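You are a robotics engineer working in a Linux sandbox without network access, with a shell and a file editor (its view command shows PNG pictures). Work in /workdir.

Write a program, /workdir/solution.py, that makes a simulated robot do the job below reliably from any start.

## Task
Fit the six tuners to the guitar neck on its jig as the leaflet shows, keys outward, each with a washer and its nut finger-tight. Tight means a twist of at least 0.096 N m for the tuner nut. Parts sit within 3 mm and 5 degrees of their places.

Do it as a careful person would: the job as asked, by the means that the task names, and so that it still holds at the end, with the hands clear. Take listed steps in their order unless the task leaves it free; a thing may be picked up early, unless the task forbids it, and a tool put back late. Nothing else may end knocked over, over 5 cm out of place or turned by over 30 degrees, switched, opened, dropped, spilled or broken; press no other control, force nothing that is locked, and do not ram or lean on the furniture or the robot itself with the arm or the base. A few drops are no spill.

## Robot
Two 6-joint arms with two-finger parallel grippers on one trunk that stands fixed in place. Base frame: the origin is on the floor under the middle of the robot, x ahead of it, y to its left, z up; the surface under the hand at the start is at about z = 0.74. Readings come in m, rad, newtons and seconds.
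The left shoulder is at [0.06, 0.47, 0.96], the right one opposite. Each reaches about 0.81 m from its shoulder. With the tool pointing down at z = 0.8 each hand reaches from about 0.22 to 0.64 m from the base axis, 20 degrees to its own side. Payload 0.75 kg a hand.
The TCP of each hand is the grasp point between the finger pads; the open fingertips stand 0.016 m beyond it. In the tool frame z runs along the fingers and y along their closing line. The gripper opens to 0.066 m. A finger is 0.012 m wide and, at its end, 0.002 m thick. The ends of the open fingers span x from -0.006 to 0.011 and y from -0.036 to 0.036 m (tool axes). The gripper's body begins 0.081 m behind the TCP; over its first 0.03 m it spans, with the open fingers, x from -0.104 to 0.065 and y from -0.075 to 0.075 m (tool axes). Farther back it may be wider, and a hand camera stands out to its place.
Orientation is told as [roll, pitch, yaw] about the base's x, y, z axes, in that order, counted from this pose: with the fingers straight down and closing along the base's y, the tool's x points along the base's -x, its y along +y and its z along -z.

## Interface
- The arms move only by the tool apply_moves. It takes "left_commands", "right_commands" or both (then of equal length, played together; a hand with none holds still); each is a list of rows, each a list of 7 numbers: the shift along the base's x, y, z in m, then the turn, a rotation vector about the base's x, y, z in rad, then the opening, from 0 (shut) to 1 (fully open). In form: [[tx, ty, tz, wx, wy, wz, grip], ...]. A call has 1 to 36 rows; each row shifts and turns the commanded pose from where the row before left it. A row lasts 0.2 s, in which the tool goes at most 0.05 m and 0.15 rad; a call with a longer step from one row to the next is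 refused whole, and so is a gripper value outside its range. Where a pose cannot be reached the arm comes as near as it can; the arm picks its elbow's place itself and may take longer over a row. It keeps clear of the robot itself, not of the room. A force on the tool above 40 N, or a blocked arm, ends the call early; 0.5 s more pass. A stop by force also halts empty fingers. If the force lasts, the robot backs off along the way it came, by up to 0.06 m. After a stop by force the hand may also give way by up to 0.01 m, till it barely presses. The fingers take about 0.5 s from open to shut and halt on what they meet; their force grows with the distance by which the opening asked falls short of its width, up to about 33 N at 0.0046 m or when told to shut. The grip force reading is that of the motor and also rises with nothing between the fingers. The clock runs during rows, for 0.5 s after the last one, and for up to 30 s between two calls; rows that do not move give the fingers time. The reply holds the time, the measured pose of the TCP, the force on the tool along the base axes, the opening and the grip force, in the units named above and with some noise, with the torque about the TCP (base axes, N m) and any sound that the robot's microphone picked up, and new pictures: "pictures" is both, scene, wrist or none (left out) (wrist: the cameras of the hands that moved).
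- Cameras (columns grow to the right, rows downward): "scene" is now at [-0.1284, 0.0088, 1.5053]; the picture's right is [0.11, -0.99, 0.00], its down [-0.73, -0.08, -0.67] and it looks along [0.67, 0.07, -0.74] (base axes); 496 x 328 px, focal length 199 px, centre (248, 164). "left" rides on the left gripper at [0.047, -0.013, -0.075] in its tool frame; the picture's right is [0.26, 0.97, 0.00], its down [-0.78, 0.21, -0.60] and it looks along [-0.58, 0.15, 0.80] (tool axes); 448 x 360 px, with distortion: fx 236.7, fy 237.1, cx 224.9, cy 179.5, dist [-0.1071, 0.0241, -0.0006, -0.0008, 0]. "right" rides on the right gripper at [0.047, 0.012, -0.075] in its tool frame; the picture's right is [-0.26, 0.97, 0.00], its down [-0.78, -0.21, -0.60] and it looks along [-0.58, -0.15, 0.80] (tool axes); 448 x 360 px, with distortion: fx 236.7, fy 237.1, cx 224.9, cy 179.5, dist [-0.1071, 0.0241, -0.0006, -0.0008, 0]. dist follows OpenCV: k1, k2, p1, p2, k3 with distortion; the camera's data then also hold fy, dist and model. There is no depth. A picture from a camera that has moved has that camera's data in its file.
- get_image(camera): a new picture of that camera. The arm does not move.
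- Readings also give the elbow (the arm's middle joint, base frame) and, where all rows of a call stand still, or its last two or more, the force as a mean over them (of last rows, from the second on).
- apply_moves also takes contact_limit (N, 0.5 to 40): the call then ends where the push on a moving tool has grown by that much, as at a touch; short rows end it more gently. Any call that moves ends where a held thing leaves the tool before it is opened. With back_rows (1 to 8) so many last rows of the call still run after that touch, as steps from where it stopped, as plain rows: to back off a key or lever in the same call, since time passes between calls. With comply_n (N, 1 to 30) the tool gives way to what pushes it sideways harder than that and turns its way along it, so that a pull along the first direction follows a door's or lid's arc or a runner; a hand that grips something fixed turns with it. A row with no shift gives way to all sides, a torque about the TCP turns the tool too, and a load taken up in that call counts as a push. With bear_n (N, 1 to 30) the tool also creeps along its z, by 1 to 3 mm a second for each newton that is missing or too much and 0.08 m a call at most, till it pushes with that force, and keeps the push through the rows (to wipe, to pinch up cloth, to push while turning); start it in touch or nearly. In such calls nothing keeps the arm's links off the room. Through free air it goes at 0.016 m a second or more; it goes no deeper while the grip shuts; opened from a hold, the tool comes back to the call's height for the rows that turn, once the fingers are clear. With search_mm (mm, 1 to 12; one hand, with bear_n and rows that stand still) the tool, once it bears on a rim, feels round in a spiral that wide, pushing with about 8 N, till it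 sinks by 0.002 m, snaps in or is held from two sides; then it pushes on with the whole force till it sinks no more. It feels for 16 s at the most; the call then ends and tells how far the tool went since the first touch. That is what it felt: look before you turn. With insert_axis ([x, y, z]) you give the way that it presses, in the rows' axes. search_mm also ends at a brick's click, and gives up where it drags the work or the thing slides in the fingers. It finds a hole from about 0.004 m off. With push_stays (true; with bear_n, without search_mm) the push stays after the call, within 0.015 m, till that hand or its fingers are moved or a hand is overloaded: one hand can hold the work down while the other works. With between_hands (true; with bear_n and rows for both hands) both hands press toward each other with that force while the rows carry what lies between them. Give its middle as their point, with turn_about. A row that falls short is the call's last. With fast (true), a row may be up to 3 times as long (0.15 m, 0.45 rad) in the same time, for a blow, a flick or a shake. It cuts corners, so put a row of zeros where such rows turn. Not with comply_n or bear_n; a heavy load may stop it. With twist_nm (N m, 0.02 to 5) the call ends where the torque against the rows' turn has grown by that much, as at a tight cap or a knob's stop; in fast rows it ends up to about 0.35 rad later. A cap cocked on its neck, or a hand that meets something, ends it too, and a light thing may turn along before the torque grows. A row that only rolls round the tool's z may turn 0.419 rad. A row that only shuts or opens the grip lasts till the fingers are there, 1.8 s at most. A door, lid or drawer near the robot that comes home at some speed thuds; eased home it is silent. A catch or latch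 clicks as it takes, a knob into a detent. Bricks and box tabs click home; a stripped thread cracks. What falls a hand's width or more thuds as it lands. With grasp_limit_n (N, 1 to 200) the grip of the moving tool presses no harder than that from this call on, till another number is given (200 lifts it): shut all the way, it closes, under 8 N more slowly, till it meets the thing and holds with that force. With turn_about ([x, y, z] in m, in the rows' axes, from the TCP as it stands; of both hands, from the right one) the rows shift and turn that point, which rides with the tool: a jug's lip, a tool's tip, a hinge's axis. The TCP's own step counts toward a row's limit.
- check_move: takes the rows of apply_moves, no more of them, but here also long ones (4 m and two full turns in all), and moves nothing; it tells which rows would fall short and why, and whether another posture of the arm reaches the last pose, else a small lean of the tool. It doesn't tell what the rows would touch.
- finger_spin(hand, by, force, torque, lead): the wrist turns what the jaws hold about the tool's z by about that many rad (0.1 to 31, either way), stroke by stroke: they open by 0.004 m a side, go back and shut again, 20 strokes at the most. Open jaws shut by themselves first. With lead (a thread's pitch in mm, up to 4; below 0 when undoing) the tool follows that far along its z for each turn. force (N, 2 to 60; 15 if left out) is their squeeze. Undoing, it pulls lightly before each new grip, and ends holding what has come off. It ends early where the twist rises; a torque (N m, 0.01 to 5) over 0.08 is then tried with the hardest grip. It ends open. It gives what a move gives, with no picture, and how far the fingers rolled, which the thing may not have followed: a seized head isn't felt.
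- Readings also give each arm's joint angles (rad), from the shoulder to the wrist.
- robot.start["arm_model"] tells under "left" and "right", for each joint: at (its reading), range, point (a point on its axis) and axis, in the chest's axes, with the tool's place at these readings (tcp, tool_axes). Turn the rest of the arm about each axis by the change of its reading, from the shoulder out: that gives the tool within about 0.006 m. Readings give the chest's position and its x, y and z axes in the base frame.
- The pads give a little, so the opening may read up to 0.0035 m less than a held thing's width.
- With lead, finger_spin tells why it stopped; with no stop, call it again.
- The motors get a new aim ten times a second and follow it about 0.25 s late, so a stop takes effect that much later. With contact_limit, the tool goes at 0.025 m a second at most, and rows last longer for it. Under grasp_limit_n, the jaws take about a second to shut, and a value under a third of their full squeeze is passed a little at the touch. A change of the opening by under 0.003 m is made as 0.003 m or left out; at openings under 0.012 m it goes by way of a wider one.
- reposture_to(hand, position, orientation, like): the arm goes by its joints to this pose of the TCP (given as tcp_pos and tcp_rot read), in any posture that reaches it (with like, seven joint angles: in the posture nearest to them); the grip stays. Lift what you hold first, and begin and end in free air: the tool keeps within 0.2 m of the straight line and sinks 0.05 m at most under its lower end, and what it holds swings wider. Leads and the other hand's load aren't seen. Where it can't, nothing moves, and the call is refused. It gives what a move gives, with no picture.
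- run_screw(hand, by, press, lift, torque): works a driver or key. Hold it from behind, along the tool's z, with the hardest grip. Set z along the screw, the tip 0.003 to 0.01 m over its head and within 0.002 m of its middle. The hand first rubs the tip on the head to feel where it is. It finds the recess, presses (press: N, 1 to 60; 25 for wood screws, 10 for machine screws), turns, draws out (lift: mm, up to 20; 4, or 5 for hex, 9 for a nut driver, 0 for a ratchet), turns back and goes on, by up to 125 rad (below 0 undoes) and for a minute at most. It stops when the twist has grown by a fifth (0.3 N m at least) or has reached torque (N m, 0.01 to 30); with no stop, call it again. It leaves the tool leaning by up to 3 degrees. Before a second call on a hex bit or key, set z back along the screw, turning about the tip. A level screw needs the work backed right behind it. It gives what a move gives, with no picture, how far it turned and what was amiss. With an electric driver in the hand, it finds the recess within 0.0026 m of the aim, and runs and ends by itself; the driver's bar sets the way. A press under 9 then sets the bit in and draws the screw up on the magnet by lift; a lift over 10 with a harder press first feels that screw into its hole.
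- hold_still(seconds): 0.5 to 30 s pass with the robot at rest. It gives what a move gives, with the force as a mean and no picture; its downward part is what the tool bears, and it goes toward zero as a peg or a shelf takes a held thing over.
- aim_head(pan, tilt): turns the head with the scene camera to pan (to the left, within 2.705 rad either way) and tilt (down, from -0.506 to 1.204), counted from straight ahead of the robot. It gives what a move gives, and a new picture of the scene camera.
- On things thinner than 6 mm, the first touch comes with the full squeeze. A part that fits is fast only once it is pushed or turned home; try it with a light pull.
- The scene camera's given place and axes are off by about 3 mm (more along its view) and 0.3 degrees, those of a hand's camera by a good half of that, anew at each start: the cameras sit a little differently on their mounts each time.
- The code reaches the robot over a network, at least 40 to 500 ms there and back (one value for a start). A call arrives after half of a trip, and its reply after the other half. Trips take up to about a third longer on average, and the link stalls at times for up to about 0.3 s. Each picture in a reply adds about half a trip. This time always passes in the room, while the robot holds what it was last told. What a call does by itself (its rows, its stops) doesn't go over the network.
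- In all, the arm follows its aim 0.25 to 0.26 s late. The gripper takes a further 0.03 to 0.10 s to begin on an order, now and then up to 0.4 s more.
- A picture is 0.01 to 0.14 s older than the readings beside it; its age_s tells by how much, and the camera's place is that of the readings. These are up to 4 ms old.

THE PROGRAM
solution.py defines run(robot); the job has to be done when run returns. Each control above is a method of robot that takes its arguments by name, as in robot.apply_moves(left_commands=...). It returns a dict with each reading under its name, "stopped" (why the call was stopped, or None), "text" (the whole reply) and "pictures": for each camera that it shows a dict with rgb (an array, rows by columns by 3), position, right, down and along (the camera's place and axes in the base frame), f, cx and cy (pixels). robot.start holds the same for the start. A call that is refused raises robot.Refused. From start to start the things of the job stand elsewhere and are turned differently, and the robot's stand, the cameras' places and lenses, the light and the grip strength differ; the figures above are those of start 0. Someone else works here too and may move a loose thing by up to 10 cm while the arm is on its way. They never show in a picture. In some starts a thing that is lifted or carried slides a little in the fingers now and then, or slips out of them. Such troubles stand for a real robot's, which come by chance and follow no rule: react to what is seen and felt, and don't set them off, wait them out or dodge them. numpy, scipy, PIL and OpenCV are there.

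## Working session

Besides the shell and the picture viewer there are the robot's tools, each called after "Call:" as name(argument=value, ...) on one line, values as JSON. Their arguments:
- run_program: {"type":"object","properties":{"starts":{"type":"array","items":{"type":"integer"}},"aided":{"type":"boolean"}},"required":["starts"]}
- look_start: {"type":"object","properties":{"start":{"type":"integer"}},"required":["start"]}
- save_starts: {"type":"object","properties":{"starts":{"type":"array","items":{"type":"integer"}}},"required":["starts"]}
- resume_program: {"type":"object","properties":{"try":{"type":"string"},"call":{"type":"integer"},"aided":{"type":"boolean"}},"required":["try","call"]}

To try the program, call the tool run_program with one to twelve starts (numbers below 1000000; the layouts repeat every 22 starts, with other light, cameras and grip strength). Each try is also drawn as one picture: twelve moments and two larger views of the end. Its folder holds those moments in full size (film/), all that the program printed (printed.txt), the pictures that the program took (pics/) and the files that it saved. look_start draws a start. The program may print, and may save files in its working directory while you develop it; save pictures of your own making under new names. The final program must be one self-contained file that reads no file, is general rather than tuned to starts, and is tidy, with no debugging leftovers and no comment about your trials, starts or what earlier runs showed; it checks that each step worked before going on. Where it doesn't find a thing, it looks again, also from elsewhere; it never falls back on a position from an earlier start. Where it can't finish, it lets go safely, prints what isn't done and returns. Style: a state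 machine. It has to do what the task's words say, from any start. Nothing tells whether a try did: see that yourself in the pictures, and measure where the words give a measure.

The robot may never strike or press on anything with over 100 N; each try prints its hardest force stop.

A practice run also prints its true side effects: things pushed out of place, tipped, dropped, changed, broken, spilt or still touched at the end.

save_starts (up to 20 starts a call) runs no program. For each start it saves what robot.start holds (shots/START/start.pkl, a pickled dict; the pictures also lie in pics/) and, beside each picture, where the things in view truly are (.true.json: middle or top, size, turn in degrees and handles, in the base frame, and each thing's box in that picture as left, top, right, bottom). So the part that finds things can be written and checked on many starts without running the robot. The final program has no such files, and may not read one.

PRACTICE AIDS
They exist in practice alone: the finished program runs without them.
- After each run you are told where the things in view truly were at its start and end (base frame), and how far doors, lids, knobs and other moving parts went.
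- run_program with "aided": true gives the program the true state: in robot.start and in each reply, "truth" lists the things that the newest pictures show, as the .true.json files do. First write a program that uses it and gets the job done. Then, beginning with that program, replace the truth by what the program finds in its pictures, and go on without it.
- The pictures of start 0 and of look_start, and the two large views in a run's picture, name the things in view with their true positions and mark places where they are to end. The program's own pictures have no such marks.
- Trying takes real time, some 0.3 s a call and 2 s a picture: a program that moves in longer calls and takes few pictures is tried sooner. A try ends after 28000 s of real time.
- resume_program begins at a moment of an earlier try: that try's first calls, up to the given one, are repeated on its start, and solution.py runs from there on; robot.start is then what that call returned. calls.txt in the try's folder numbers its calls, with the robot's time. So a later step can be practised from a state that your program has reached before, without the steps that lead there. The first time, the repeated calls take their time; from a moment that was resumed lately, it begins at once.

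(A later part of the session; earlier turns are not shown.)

```bash
cd /workdir/dev && wc -l src/* && cat b.sh && cat devtail.py && cat x3.py && cat main.py
```

```text
   166 src/00_base.py
    53 src/05_gripper.py
   266 src/10_hand.py
   188 src/20_view.py
   102 src/30_fingers_plate.py
   110 src/40_tuner.py
    29 src/45_neck.py
   141 src/50_board.py
    54 src/60_room.py
   212 src/70_job.py
   264 src/71_tuners.py
   121 src/72_neck.py
   215 src/74_rings.py
   115 src/76_nuts.py
    33 src/80_recover.py
     6 src/90_run.py
  2075 total
#!/bin/bash
# ./b.sh [-r run call]... files...
cd /workdir/dev; R="import base64"
while [ "$1" = "-r" ]; do R="$R
"$(python3 -c "
import base64;print('RESUMES.append((%d,base64.b64decode(%r)))'%($3,base64.b64encode(open('/workdir/runs/$2/ck/$3.pkl','rb').read()).decode()))"); shift 3; done
(cat src/*.py devtail.py; echo "$R"; cat "$@") > ../solution.py; python3 -m py_compile ../solution.py


# ---- development only
import pickle, time, sys, os, traceback
np.set_printoptions(suppress=True, linewidth=200, precision=2, legacy='1.25')
CAP=[2600,25]
class Logged:
    def __init__(s, robot, base=0):
        s.r = robot; s.start = robot.start; s.Refused = robot.Refused; s.log = [('start', {}, robot.start)]; s.last=robot.start; s.base=base; s.stops=0
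    @property
    def n(s): return s.base+len(s.log)-1
    def __getattr__(s, n):
        if n.startswith('__'): raise AttributeError(n)
        def f(**k):
            if len(s.log)>CAP[0] or s.stops>CAP[1]: raise KeyboardInterrupt('cap')
            o = getattr(s.r, n)(**k); s.log.append((n, k, o))
            if 'time' in o: s.last=o
            if o.get('stopped') and 'torque' not in o['stopped']: s.stops+=1
            if o.get('stopped'): print('   [%d] %s stopped: %s' % (s.n, n, o['stopped'][:130]))
            extra=[l[:170] for l in o.get('text','').split('\n') if any(w in l for w in ('sound','heard','click','thud','crack','left the','out of reach'))]
            if extra: print('   [%d]' % s.n, extra)
            return o
        return f
    def save(s, n='log.pkl'): pickle.dump(s.log, open(n, 'wb'))
VIEWS=[]
trace=print
_look=Hand.look
def look(self):
    v=_look(self); v.n=len(self.robot.log)-1
    VIEWS.append(dict(n=v.n,hand=self.name,pose=v.pose,tool=v.tool,joints=v.joints,opening=v.opening,tag=TAG[0])); return v
Hand.look=look
TAG=[None]
class _P(pickle.Pickler):
    def persistent_id(s,o):
        if isinstance(o,Logged): return 'robot'
class _U(pickle.Unpickler):
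    def persistent_load(s,i): return s.robot
    def find_class(s,m,n):
        return globals()[n] if n in globals() and isinstance(globals()[n],type) and globals()[n].__module__==Job.__module__ else super().find_class(m,n)
def plain(o):
    if isinstance(o,Logged): return ('@robot',)
    if isinstance(o,Counter): return ('@counter',dict(o))
    if isinstance(o,Hand): return ('@hand',o.name)
    if isinstance(o,Kind): return ('@ring',o.name)
    if type(o) in (list,tuple): return type(o)(plain(x) for x in o)
    if type(o) is dict: return {k:plain(x) for k,x in o.items()}
    if type(o).__module__==Job.__module__: return ('@obj',type(o).__name__,plain(vars(o)))
    return o
def unplain(o,job):
    if type(o) is tuple and o and isinstance(o[0],str):
        if o[0]=='@robot': return job.robot
        if o[0]=='@counter': return Counter(o[1])
        if o[0]=='@ring': return WASHER if o[1]=='washer' else NUT
        if o[0]=='@hand': return job.H[o[1]]
        if o[0]=='@obj': x=globals()[o[1]].__new__(globals()[o[1]]); vars(x).update(unplain(o[2],job)); return x
    if type(o) in (list,tuple): return type(o)(unplain(x,job) for x in o)
    if type(o) is dict: return {k:unplain(x,job) for k,x in o.items()}
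    return o
def checkpoint(job,name):
    os.makedirs('ck',exist_ok=True)
    hands={h.name:plain({k:v for k,v in vars(h).items() if k!='reply'}) for h in job.hands}
    pickle.dump((name,hands,plain({k:v for k,v in vars(job).items() if k not in ('H','trouble')})),open('ck/%d.pkl'%job.robot.n,'wb'))
def restore(robot,blob):
    name,hands,state=pickle.loads(blob); job=Job.__new__(Job); job.robot=robot; job.H={h:Hand.__new__(Hand) for h in hands}
    for h in hands: vars(job.H[h]).update(unplain(hands[h],job))
    job.trouble=None; vars(job).update(unplain(state,job)); room=job.room
    if not hasattr(room,'rings'):
        room.rings=[Ring(k,k.pegs[i]) for k in (WASHER,NUT) for i in room.full_pegs[k.name]]; room.set_board(room.board)
    if isinstance(getattr(job,'ring',None),Ring):
        job.ring=next((r for r in room.rings if r.pose is not None and np.allclose(r.pose,job.ring.pose)),job.ring)
    return job,name
RESUMES=[]
STOP_AT=None
def truths(robot,name):
    for e in robot.log[::-1]:
        if e[2].get('truth'): return [t for t in e[2]['truth'] if t['name']==name]
    return []
def truth_near(robot,kind,T,r=0.015):
    return [(t['centre'],t['tilt']) for t in truths(robot,'fibre washer' if kind is WASHER else 'tuner nut') if norm(t['centre'][:2]-T[:2,3])<r]
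def dev(f):
    def run(robot):
        def off(r):
            hs=pickle.loads(r[1])[1]
            return sum(abs(hs[h]['joints'][k]-robot.start[h+'_joint angles'][j]) for h in hs for k,j in ((1,1),(2,3)))
        RESUME=min(RESUMES,key=off) if len(RESUMES)>1 else RESUMES[0] if RESUMES else None
        robot=Logged(robot,RESUME[0] if RESUME else 0)
        out=sys.stdout; sys.stdout=open('out.txt','w',buffering=1)
        try:
            if RESUME: job,name=restore(robot,RESUME[1])
            else: job,name=Job(robot),'find_things'
            f(job,name)
        except BaseException:
            traceback.print_exc(file=sys.stdout)
        finally: robot.save(); pickle.dump(VIEWS,open('views.pkl','wb'))
    return run
def drive(job,name,until=None):
    state=getattr(job,name)
    while state and state.__name__!=until:
        TAG[0]=state.__name__; checkpoint(job,state.__name__); print('== %s [%d]'%(state.__name__,job.robot.n))
        state=job.step(state)
    if state: checkpoint(job,state.__name__); print('== %s [%d] (held)'%(state.__name__,job.robot.n))
CAP[0]=900
@dev
def run(job,name):
    drive(job,name,'choose_tuner')
    room,robot=job.room,job.robot; rng=np.random.default_rng(int(room.plate[0,3]*1e5)); room.neck_place=room.neck
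    def drop(kind,p):
        hand=job.hand; goal=job.ring_at(np.r_[p,TABLE+0.078]); job.carry(goal,CLEAR_LEVEL)
        TAG[0]='held'; v=hand.look(); g=hand.pose@job.held; fit=kind.locate(v,g,1.6*MM)
        print('CARRIED',kind.name,round(fit.share,2),(fit.pose-g)[:3,3]*1e3,truth_near(robot,kind,g),'op %.1f'%(hand.opening*1e3))
        before=[t['centre'] for t in truths(robot,'fibre washer' if kind is WASHER else 'tuner nut') if t['centre'][2]<0.79]
        hand.set_opening(0.03); job.held=None; robot.hold_still(seconds=1); TAG[0]='dropped'
        job.look_at(np.r_[p,TABLE],0.17)
        ts=[t for t in truths(robot,'fibre washer' if kind is WASHER else 'tuner nut') if all(norm(np.array(t['centre'])-r.pose[:3,3])>0.006 for r in room.rings) and all(norm(np.array(t['centre'])-c)>0.004 for c in gone)]
        t=min(ts,key=lambda t:norm(t['centre'][:2]-p),default=None)
        print('LANDED',kind.name,None if t is None else (round(norm(t['centre'][:2]-p)*1e3),t['centre'],t['tilt'])); TAG[0]=None
        return t
    gone=[]
    for k in range(12):
        kind=NUT if k<6 else WASHER
        room.washers=list(range(6)) if kind is NUT else [s for s in range(6) if s!=k%6]; room.nuts=[s for s in range(6) if s!=k%6]
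        try:
            job.choose_ring(); TAG[0]='pick'; print('== pick',robot.n)
            if job.pick_ring().__name__=='put_ring_off': print('MISSED peg'); continue
            P=[p for p in job.free_places(job.ring.pose,0.05) if job.hand.margin(job.ring_at(np.r_[p,TABLE+0.078]))>0.05 and all(norm(p-c[:2])>0.05 for c in gone)]
            if not P:
                job.yaw=heading(job.hand.pose); P=[p for p in job.free_places(job.ring.pose,0.04) if job.hand.margin(job.ring_at(np.r_[p,TABLE+0.078]))>0.02]
            t=drop(kind,P[rng.integers(len(P))])
            if t is None: continue
            if 20<t['tilt']<160 or t['centre'][2]>0.746: gone.append(np.array(t['centre'])); continue
            ring=Ring(kind,pose=flat([*(t['centre'][:2]+rng.normal(0,0.001,2)),TABLE+kind.thickness],t['yaw']*DEG))
            if kind is NUT:
                v=job.look_at(ring.pose[:3,3],0.15); fit=best_fit(v,nut_outline,[T@flat((0,0,0),y*DEG) for T in around(ring.pose,3.1*MM) for y in (0,20,40)],spread(2,0.5,1,8)); ring.pose=level(fit.pose,TABLE+kind.thickness)
            room.rings.append(ring); job.ring=ring; job.spot=None
            pick=job.picking_costs(ring); pick+=rng.uniform(0,2,pick.shape[:2])[...,None]
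            job.adopt_ring(pick,np.where(np.isfinite(job.placing_costs(job.seat)),0,3.0)); TAG[0]='flatpick'; print('== flatpick',robot.n)
            if job.pick_ring().__name__=='put_ring_off':
                print('MISSED flat'); room.rings.remove(ring); gone.append(np.array(t['centre'])); continue
            job.yaw=heading(job.hand.pose)
            target=room.board[:2,3]+rng.uniform(-0.05,0.05,2) if k>=9 else room.plate[:2,3]+rng.uniform(-0.07,0.07,2) if k%3==0 else ring.pose[:2,3]
            if job.hand.margin(job.ring_at(np.r_[target,TABLE+0.078]))<0.02: target=ring.pose[:2,3]
            t=drop(kind,target)
            if t: gone.append(np.array(t['centre']))
        except (Trouble,ValueError) as e:
            print('!! TROUBLE',e,robot.n); job.recover()
    job.finish()
@dev
def run(job,name):
    drive(job,name)
```

```bash
cd /workdir/dev && cat src/70_job* src/74_rings* src/80_recover* src/90_run*
```

```text
# ---------------------------------------------------------------- the job

SURVEY_SPOTS = [(0.3, -0.32), (0.5, -0.4), (0.65, -0.2), (0.28, -0.12), (0.61, -0.03), (0.42, 0.05), (0.58, 0.15), (0.68, -0.38),
                (0.68, -0.08), (0.24, -0.42), (0.22, -0.22), (0.22, -0.03), (0.42, -0.25), (0.42, -0.1), (0.55, -0.12),
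                (0.42, -0.52), (0.6, -0.52), (0.42, 0.22), (0.55, 0.05), (0.3, 0.12)]

TUNER_LEANS, TUNER_AZIMUTHS, _ = np.vstack([lattice([0, 12, 22, 30, 38, 45, -12, -24, -36, -44], range(0, 360, 10), [0]),
                                            lattice([-51, -55, -59], range(0, 360, 3), [0])]).T
TUNER_GRIPS = np.array([tool_at(UP * (0.025 if lean > -40 else 0.029), attitude(azimuth * DEG, lean * DEG),
                                PINCH + UP * (0 if lean > -40 else 0.003)) for lean, azimuth in zip(TUNER_LEANS, TUNER_AZIMUTHS)])
CARRYING_COST = 0.6 * (TUNER_LEANS / 45) ** 2
SEATING_COST = (CARRYING_COST + np.where(TUNER_LEANS < -24, np.inf, 1.2 * (TUNER_LEANS / 45) ** 2)
                + np.interp(np.abs(wrap(TUNER_AZIMUTHS, 360)), [0, 40, 70, 100, 135, 160], [4, 2.5, 0.6, 0, 0, 0.4]))
REGRIP_COST = 2.0
TIP_IN, DRAG_FORCE, DRAG_WEIGHT, SWAY_FORCE = 5 * DEG, 1.3, 1.8, 0.8


NECK_GRIPS = [tool_at([0, NECK_BALANCE, 0.003 + 0.024 * np.sin(tilt * DEG) * 0.4], rot_y(tilt * DEG) @ attitude(yaw * DEG, lean * DEG), [0, 0, 0.006])
              for tilt in (0, 8, 15, 22) for lean, yaw in ((0, -90), (0, 90), (-15, -90), (-30, -90))]
NECK_OPENING = 0.06

RELAY_COST = 12
POST_YAWS = np.arange(0, 360, 10) * DEG
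STROKE_OPENING, STROKE_GRIP, SNUG_TWIST, TIGHT_TWIST = 0.03, 23, 0.1, 0.16
PRISED_OPENING, LOWEST_TIPS = NUT_WIDTH - 0.00035, WASHER_TOP + 0.0019
FLAT = 60 * DEG

MOST_VISITS = {"find_things": 3, "search_tuners": 14, "pick_tuner": 50, "take_tuner_out": 14, "pick_neck": 8, "choose_ring": 36,
               "press_washer": 20, "check_nut": 70, "grip_nut": 400, "recover": 12}


class Job:
    """A state machine: each state is a method that does one step, checks it and returns the next state."""

    def __init__(self, robot):
        self.robot = robot
        self.left, self.right = self.hands = [Hand(robot, name) for name in ("left", "right")]
        self.room = Room()
        self.hand = self.cargo = self.trouble = self.failed_state = None
        self.last_held, self.calibrated = SURVEY_SPOTS[0], False
        self.failed_grips = []
        self.visits = Counter()

    def step(self, state):
        """Carry out one state and give the next."""
        name = state.__name__
        self.visits[name] += 1
        if self.visits[name] > MOST_VISITS.get(name, np.inf):
            self.trouble = f"{self.trouble or 'it did not work'}, and {name} was tried too often"
            return self.give_up
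        try:
            return state()
        except (Trouble, self.robot.Refused) as trouble:
            trace("!! TROUBLE", type(trouble).__name__, trouble, self.robot.n)
            self.trouble, self.failed_state = trouble, name
            return None if state in (self.give_up, self.finish) else self.recover

    def next_step(self):
        room = self.room
        if not self.calibrated:
            return self.find_things
        if len(room.seated) < 6:
            return self.choose_tuner
        if not room.neck_on:
            return self.check_tuners
        if len(room.tight) < len(room.nuts):
            return self.plan_strokes
        if len(room.tight) < 6:
            return self.choose_ring
        return self.finish

    def finish(self):
        for hand in self.hands:
            self.park(hand)

    # ------------------------------------------------------------ looking

    def park(self, hand):
        spot = frame(attitude(0, 0), hand.shoulder + [0.24, 0.05 * np.sign(hand.shoulder[1]), 0])
        if norm(hand.pose[:3, 3] - spot[:3, 3]) > 0.03:
            hand.travel(spot, 0.87)

    def take(self, hand):
        """Have the table to this hand alone."""
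        self.park(self.left if hand is self.right else self.right)
        return hand

    def overview(self, pan=0.0):
        for hand in self.hands:
            self.park(hand)
        return View(self.robot.aim_head(pan=pan, tilt=0.9)["pictures"]["scene"])

    def viewpoints(self, hand, target, distance, aside=0):
        """Free poses from which the hand's camera has the target in the middle or aside by some degrees, each with a cost."""
        ray = rot_y(aside * DEG) @ hand.mount[:3, 2]
        poses = np.array([tool_at(target, attitude(yaw * DEG, lean * DEG), hand.mount[:3, 3] + ray * distance)
                          for yaw in range(0, 360, 12) for lean in (37, 25, 12, 0, -12, -24)])
        obstacles = self.room.obstacles()
        poses = poses[hand.margin(poses) > 0.1]
        poses = [T for T in poses if OPEN_HAND.clearance(T, obstacles) > 0.012]
        return [(np.arccos(-T[2, :3] @ ray) + 0.08 * abs(hand.joints_for(T)[5] - hand.joints[5]) + 0.01 * aside
                 + 0.3 * (hand is self.left), hand, T) for T in poses]

    def look_at(self, target, distance, hands=None, alone=True, asides=(0,)):
        """A hand picture of the target, from as nearly above as an arm can get."""
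        for further in (1, 1.3, 1.7):
            choices = [choice for hand in hands or self.hands for aside in asides
                       for choice in self.viewpoints(hand, target, distance * further, aside)]
            if choices:
                _, hand, T = min(choices, key=lambda choice: choice[0])
                if alone:
                    self.take(hand)
                hand.grip = 1.0
                hand.travel(T)
                return hand.look()
        raise Trouble("no camera gets a view of the place")

    def relocate(self, guess, locate, distance, in_scene, hands=None):
        """A view and a fit of a thing, which may have been moved since it was last seen."""
        for _ in range(4):
            view = self.look_at(guess[:3, 3], distance, hands)
            fit = locate(view, guess)
            trace("relocate", round(fit.share, 2), (fit.pose[:3, 3] - guess[:3, 3]) * 1e3, wrap(yaw_of(fit.pose) - yaw_of(guess)) / DEG)
            if fit.share > 0.5 and apart(fit.pose, guess) < 0.035:
                return view, fit.pose
            guess = level(fit.pose, guess[2, 3]) if fit.share > 0.5 else in_scene(self.overview(), guess)[0]
        raise Trouble("the neck or the peg board is no longer to be found")

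    def sight_board(self):
        view, pose = self.relocate(self.room.board, locate_board, 0.2, spot_board)
        self.room.set_board(level(pose, BOARD_TOP))
        return view

    def sight_loose_neck(self):
        view, pose = self.relocate(self.room.neck, locate_neck, 0.2, spot_neck, [self.right])
        if pose[2, 3] < TABLE + HEAD_THICKNESS + 0.007:
            pose = self.room.neck_place = level(pose, TABLE + HEAD_THICKNESS)
        self.room.neck = pose
        return view

    # ------------------------------------------------------------ getting ready

    def find_things(self):
        room = self.room
        for pan in (0.0, 0.2, -0.2):
            scene = self.overview(pan)
            room.plate, plate = PLATE_PATTERN.search(scene, is_red(scene) * 100.0, flat([0.48, 0, PLATE_TOP]),
                                                     np.array([0.2, 0.3]), (-5, 0, 5))
            room.leaflet, leaflet = find_leaflet(scene, room.plate)
            scene.hide(place(room.plate, JIG_POINTS))
            room.neck, neck = spot_neck(scene, flat([0.33, 0, TABLE + HEAD_THICKNESS]))
            room.board, board = spot_board(scene, flat([0.5, -0.2, BOARD_TOP]))
            trace("scores", plate, leaflet, neck, board)
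            if min(plate, leaflet, neck, board) > 0.3:
                for hand in self.hands:
                    hand.leaflet = room.leaflet
                return self.calibrate_arms
        raise Trouble("the jig, the neck or the peg board was not found")

    def calibrate_arms(self):
        sightings = {}
        for hand in self.hands:
            self.take(hand)
            poses = []
            for distance in (0.187, 0.24, 0.3):
                if len(poses) < 20:
                    poses += [T for _, _, T in self.viewpoints(hand, self.room.plate[:3, 3], distance) if T[2, 3] > 0.81]
            chosen = [max(poses, key=lambda T: hand.joints_for(T)[5])]
            while len(chosen) < 6:
                chosen.append(max(poses, key=lambda T: min(angle_between(T, S) + 3 * norm(T[:3, 2] - S[:3, 2]) for S in chosen)))
            views, sightings[hand] = [], []
            for T in sorted(chosen, key=lambda T: hand.joints_for(T)[5]):
                hand.travel(T)
                views.append(hand.look())
                fit = locate_plate(views[-1], self.room.plate)
                if fit.share > 0.5:
                    sightings[hand].append((hand.joints, inverse(views[-1].pose) @ fit.pose))
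            hand.mount, share = fit_mount(hand, views)
            trace(hand.name, len(sightings[hand]), "fingers", share)
        self.room.plate, misfit = calibrate(sightings, self.room.plate)
        trace("plate", self.room.plate[:3, 3] * 1e3, yaw_of(self.room.plate) / DEG, misfit)
        return self.survey

    def note_tuners(self, view):
        """Add the loose tuners that the picture shows to the list, or put their poses right."""
        room = self.room
        for fit in find_tuners(view):
            T = level(fit.pose, TABLE)
            if min(apart(T, room.seat(k)) for k in range(6)) > 0.03:
                room.loose_tuners = [S for S in room.loose_tuners if apart(S, T) > 0.018] + [T]

    def survey(self):
        room = self.room
        view = self.sight_board()
        room.set_board(brass_end_ahead(view, room.board))
        self.note_tuners(view)
        self.note_tuners(self.sight_loose_neck())
        self.calibrated = True
        trace("board", room.board[:3, 3] * 1e3, yaw_of(room.board) / DEG, "neck", room.neck[:3, 3] * 1e3, yaw_of(room.neck) / DEG)
        return self.search_tuners

    def search_tuners(self):
        room = self.room
        for spot in SURVEY_SPOTS:
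            if len(room.loose_tuners) + len(room.seated) >= 6:
                break
            self.note_tuners(self.look_at(np.array([*spot, TABLE]), 0.22))
        trace([(*(T[:2, 3] * 1e3).round(), round(yaw_of(T) / DEG)) for T in room.loose_tuners])
        if not room.loose_tuners:
            raise Trouble("no more tuners were found")
        return self.choose_tuner

    # ------------------------------------------------------------ washers and nuts from the board to the posts

    def picking_costs(self, ring):
        """By hand, lean and azimuth. An arm wavers most along its length, so the jaws should close across that."""
        grips = ring.grips.reshape(-1, 4, 4)
        costs = self.efforts(ring.pose, grips, ring.kind.opening, 0.001)
        costs += [0.8 * np.abs((ring.pose @ grips)[:, :3, 1] @ unit(ring.pose[:3, 3] - hand.shoulder)) for hand in self.hands]
        return costs.reshape(2, len(RING_LEANS), -1) + (np.where(RING_LEANS < 0, 4.8, 2.4) * RING_LEANS ** 2)[:, None]

    def placing_costs(self, index):
        """By hand, lean and yaw."""
        grips = np.array([tips_at(np.zeros(3), yaw, lean) for lean in RING_LEANS for yaw in POST_YAWS])
        place_at = flat(place(self.room.seat(index), UP * LOWEST_TIPS))
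        return self.efforts(place_at, grips, self.kind.opening - 0.004).reshape(2, len(RING_LEANS), -1)

    def choose_ring(self):
        """Share the washers, or later the nuts, out among the posts, and take the easiest pair.

        Hand and lean have to suit both places; the ring may turn about its axis on the way.
        """
        room = self.room
        self.kind = WASHER if len(room.washers) < 6 else NUT
        seats = [k for k in range(6) if k not in (room.washers if self.kind is WASHER else room.nuts)]
        rings = [ring for ring in room.rings if ring.kind is self.kind]
        if not rings:
            return self.search_ring
        if any(ring.peg is not None for ring in rings):
            self.sight_board()
        picks, drops = [self.picking_costs(ring) for ring in rings], [self.placing_costs(k) for k in seats]
        totals = np.array([[pick.min(2) + drop.min(2) for drop in drops] for pick in picks])
        costs = np.minimum(totals.min((2, 3)), RELAY_COST)
        i, j = min(zip(*linear_sum_assignment(costs)), key=lambda pair: costs[pair] + 3 * rings[pair[0]].misses)
        self.ring, self.seat, self.spot = rings[i], seats[j], None
        if costs[i, j] == RELAY_COST:
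            return self.plan_relay(picks[i], drops[j])
        return self.adopt_ring(picks[i], drops[j])

    def adopt_ring(self, pick, drop):
        totals = pick.min(2) + drop.min(2)
        if not np.isfinite(totals.min()):
            raise Trouble(f"no hand can bring a {self.kind.name} to its post")
        hand, lean = np.unravel_index(totals.argmin(), totals.shape)
        self.hand, self.lean, self.yaw = self.hands[hand], RING_LEANS[lean], POST_YAWS[drop[hand, lean].argmin()]
        self.grip = self.ring.grips[lean, pick[hand, lean].argmin() % self.ring.grips.shape[1]]
        trace("plan", self.kind.name, self.seat, self.hand.name, self.ring.pose[:2, 3] * 1e3, "lean", round(self.lean / DEG), "yaws", round(heading(self.ring.pose @ self.grip) / DEG), round(self.yaw / DEG), "cost %.2f" % totals.min(), "peg" if self.ring.peg is not None else "flat", "" if self.spot is None else self.spot[:2, 3] * 1e3)
        return self.pick_ring

    def plan_relay(self, pick, drop):
        """Find a place on the table where a ring can be gripped anew, or by the other hand."""
        grips = np.array([tips_at(np.zeros(3), yaw, lean) for lean in RING_LEANS for yaw in POST_YAWS])

        def costs_at(spot, opening=None):
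            costs = self.efforts(raised(spot, HOVER), grips, opening).reshape(drop.shape) + 4 * RING_LEANS[:, None] ** 2
            return (pick.min(2) + costs.min(2)).min() + (drop.min(2) + costs.min(2)).min(), spot, costs

        rough = sorted((costs_at(flat([*p, TABLE])) for p in self.free_places(self.ring.pose, 0.04)), key=lambda plan: plan[0])
        _, self.spot, costs = min((costs_at(plan[1], self.kind.opening) for plan in rough[:8]), key=lambda plan: plan[0])
        return self.adopt_ring(pick, costs)

    def pick_ring(self):
        kind, ring, hand = self.kind, self.ring, self.take(self.hand)
        hand.grip = kind.opening / FULL_OPENING
        hand.travel(raised(ring.pose @ self.grip, 0.018))
        pose = ring.locate(hand.look())
        if pose is None:
            return self.put_ring_off
        goal = pose @ self.grip
        hand.settle(raised(goal, 0.014), PAD, across=1.5 * MM, height=4 * MM, angle=1.5 * DEG, tries=4)
        n = self.robot.n
        if ring.peg is None:
            hand.set_opening(kind.width + 0.007)
            hand.kneel(goal, HOVER)
        else:
            hand.straddle(goal, kind.width)
        hand.set_opening(kind.shut, grasp_limit_n=kind.squeeze)
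        trace("  shut", self.robot.n - n, hand.error(goal, PAD) @ rot_z(heading(hand.pose)) * 1e3, "op %.1f" % (hand.opening * 1e3), truth_near(self.robot, kind, pose))
        if not kind.pinch + 0.0004 < hand.opening < kind.width + 0.0005:
            self.let_go(hand, kind.opening, 0.02)
            return self.put_ring_off
        self.room.rings.remove(ring)
        self.hold("ring", pose, kind.pinch)
        self.held[1, 3] = 0
        hand.settle(raised(hand.pose, 0.009), PAD, across=1.2 * MM, height=3 * MM, angle=np.pi, tries=5)
        trace("  lifted", (hand.pose @ self.held - pose)[:3, 3] * 1e3, "op %.1f" % (hand.opening * 1e3), truth_near(self.robot, kind, pose), [t['centre'][2] for t in truths(self.robot, 'peg board')])
        return self.place_ring if self.spot is None else self.set_ring_down

    def put_ring_off(self):
        """Leave this ring for later; after three misses it counts as lost."""
        self.ring.misses += 1
        if self.ring.misses == 3:
            self.room.rings.remove(self.ring)
        return self.choose_ring

    def ring_at(self, point):
        """The tool pose that puts the middle of the held ring's underside at the point."""
        return tool_at(point + UP * self.kind.thickness, attitude(self.yaw, self.lean), self.held[:3, 3])

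    def withdraw_ring(self):
        """Find a place on the table for a ring that has to be gripped afresh."""
        hand, drop = self.hand, self.placing_costs(self.seat)
        hand.go(raised(hand.pose, 0.02), 0.005)
        pick = np.full(drop.shape, np.inf)
        pick[self.hands.index(hand), RING_LEANS == self.lean] = 0
        self.plan_relay(pick, drop)
        return self.set_ring_down

    def set_ring_down(self):
        hand, goal = self.hand, self.ring_at(self.spot[:3, 3])
        self.carry(raised(goal, 0.018), CLEAR_LEVEL)
        hand.touch_down(goal, PAD, 0.002)
        hand.ease()
        self.check_grip()
        self.room.rings.append(Ring(self.kind, pose=level(hand.pose @ self.held, TABLE + self.kind.thickness)))
        self.let_go(hand, self.kind.opening)
        return self.choose_ring

    def see_posts(self, view, seat):
        """The foot of a post where this picture has it."""
        fit = Fit(view, posts_outline, self.room.plate, spread(1, 0.4, 0.1, 0.3), (4, 3, 2, 1.5, 1.5))
        trace("  posts", fit.count, round(fit.share, 2), (place(fit.pose, SEATS[seat]) - place(self.room.plate, SEATS[seat])) * 1e3)
        return place(fit.pose, SEATS[seat] - UP * POCKET_DEPTH)

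    def see_held_ring(self):
        """See how the ring lies in the fingers, and where the post is."""
        kind, hand = self.kind, self.hand
        view, guess = hand.look(), hand.pose @ self.held
        fit = kind.locate(view, guess, 1.6 * MM)
        if fit.share < 0.5:
            fit = best_fit(view, kind.outline, [T for z in (-4, -2, 0, 2) for T in around(raised(guess, z * MM), 4.6 * MM)], spread(2, 2, 10, 5))
        trace("in hand", fit.count, round(fit.share, 2), place(inverse(hand.pose), fit.pose[:3, 3]) * 1e3 - self.held[:3, 3] * 1e3, rotvec(fit.pose[:3, :3] @ guess[:3, :3].T) / DEG, truth_near(self.robot, kind, guess))
        if fit.share > 0.5:
            self.held = inverse(hand.pose) @ fit.pose
        view.hide(place(hand.pose @ self.held, kind.body), 1)
        self.foot = self.see_posts(view, self.seat)

    def place_ring(self):
        """Line the ring up over its post, by pictures that show both, and let it down onto the bush."""
        kind, hand = self.kind, self.hand
        self.foot = self.room.seat(self.seat)[:3, 3]
        self.carry(self.ring_at(self.foot + UP * (POST_TOP + 0.012)), CLEAR_LEVEL)
        hand.settle(self.ring_at(self.foot + UP * (POST_TOP + 0.008)), self.held[:3, 3], 3 * MM, 2.5 * MM, 1.5 * DEG)
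        for height, across in ((POST_TOP + 0.003, 0.6), (BUSH_TOP + 0.003, 0.35 if kind is NUT else 0.6)):
            self.see_held_ring()
            ok = hand.settle(self.ring_at(self.foot + UP * height), self.held[:3, 3], across * MM, 1.2 * MM, np.pi, 25)
            trace("  settled", ok, hand.error(self.ring_at(self.foot + UP * height), self.held[:3, 3]) * 1e3)
            self.check_grip()
        if kind is WASHER:
            self.let_go(hand, kind.opening - 0.004, 0.01)
            return self.press_washer
        height = self.lower(self.ring_at(self.foot + UP * (LOOSE_NUT_TOP - NUT_THICKNESS)), 0.5 * MM, 5, 1.2 * MM)
        trace("  down to %.1f" % (height * 1e3), "op %.1f" % (hand.opening * 1e3))
        self.let_go(hand, kind.opening - 0.004, 0.02)
        self.room.nuts.append(self.seat)
        self.phase, self.nut_top = self.yaw, LOOSE_NUT_TOP
        return self.plan_strokes

    def press_washer(self):
        """A washer may jam askew on the bush, so the fingertips press it down on either side of that."""
        hand, goal = self.hand, tips_on(self.foot + UP * WASHER_TOP, self.yaw, self.lean)
        trace("before", truth_near(self.robot, WASHER, flat(self.foot)))
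        hand.set_opening(0.0125)
        hand.settle(raised(goal, 0.010), PAD, across=0.6 * MM, height=1.5 * MM, angle=np.pi)
        self.pressed = hand.touch_down(goal, PAD, 0.001) < 0.002
        hand.lead(UP * 0.02, PAD, UP)
        hand.set_opening(0.045)
        return self.check_washer

    def check_washer(self):
        view = self.hand.look()
        self.foot = self.see_posts(view, self.seat)
        trace("after", self.pressed, truth_near(self.robot, WASHER, flat(self.foot)))
        if not has_washer(view, self.foot):
            return self.search_ring
        if not self.pressed:
            return self.press_washer
        self.room.washers.append(self.seat)
        return self.next_step

    def search_ring(self):
        """Look for a ring that fell: first on its post, then where it was last held, then all over the table."""
        room, kind = self.room, self.kind
        view = self.look_at(place(room.seat(self.seat), UP * WASHER_TOP), 0.15)
        self.foot = self.see_posts(view, self.seat)
        if kind is WASHER and self.seat not in room.washers and has_washer(view, self.foot):
            self.adopt_ring(*[self.placing_costs(self.seat)] * 2)
            self.take(self.hand).travel(tips_on(self.foot + UP * (POST_TOP + 0.01), self.yaw, self.lean))
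            return self.press_washer
        if kind is NUT and self.seat not in room.nuts and find_nut(view, self.foot, 0).share > 0.55:
            room.nuts.append(self.seat)
            self.phase, self.nut_top = 0, LOOSE_NUT_TOP
            return self.plan_strokes
        for spot in [self.last_held, room.plate[:2, 3], room.board[:2, 3], *SURVEY_SPOTS]:
            if self.note_ring(self.look_at(np.array([*spot, TABLE]), 0.19)):
                return self.choose_ring
        raise Trouble(f"a {kind.name} is lost")

    def note_ring(self, view):
        """Add a ring that lies flat somewhere in the picture to the list; tells whether there was one."""
        room, kind = self.room, self.kind
        for z in (TABLE, BOARD_TOP, room.neck[2, 3]):
            for T in spot_rings(view, kind, flat(view.at_height([view.centre], z + kind.thickness)[0]), 0.15):
                if abs(room.ground(T) - z) > 0.003:
                    continue
                if kind is NUT:
                    guesses = [S @ flat((0, 0, 0), yaw * DEG) for S in around(T, 1.6 * MM) for yaw in (0, 20, 40)]
                    fit = best_fit(view, nut_outline, guesses, spread(2, 0.5, 1, 8))
                    trace("loose nut", round(fit.share, 2), T[:3, 3] * 1e3)
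                    if fit.share < 0.7:
                        continue
                    T = level(fit.pose, T[2, 3])
                trace("found", kind.name, T[:3, 3] * 1e3)
                room.rings.append(Ring(kind, pose=T))
                return True
        return False

    # ------------------------------------------------------------ when a step fails

    def set_cargo_down(self):
        return {"tuner": self.withdraw_tuner, "neck": self.set_neck_down, "ring": self.withdraw_ring}[self.cargo]

    def still_held(self):
        return self.cargo and not isinstance(self.trouble, Lost) and self.hand.opening > self.least_opening

    def free_hands(self):
        for hand in self.hands:
            if hand.pose[2, 3] < CLEAR_LEVEL + 0.02 or self.cargo:
                self.let_go(hand, max(hand.opening + 0.012, 0.03), 0.04)

    def recover(self):
        """Set down what is still held; or else get the hands clear and look for what fell."""
        cargo = self.cargo
        if self.still_held() and not self.failed_state.endswith("_down"):
            return self.set_cargo_down
        if cargo == "neck":
            self.room.neck = self.hand.pose @ self.held
        self.free_hands()
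        return {"tuner": self.search_tuners, "neck": self.find_neck, "ring": self.search_ring}.get(cargo, self.next_step)

    def give_up(self):
        room = self.room
        print(f"Not finished: {self.trouble}. Still to be done: {6 - len(room.seated)} tuners into their pockets, "
              f"{'' if room.neck_on else 'the neck onto them, '}{6 - len(room.washers)} washers, {6 - len(room.tight)} nuts.")
        state = self.set_cargo_down
        while self.still_held() and state != self.recover:
            state = self.step(state)
        self.free_hands()
        return self.finish


def run(robot):
    job = Job(robot)
    state = job.find_things
    while state:
        state = job.step(state)
```

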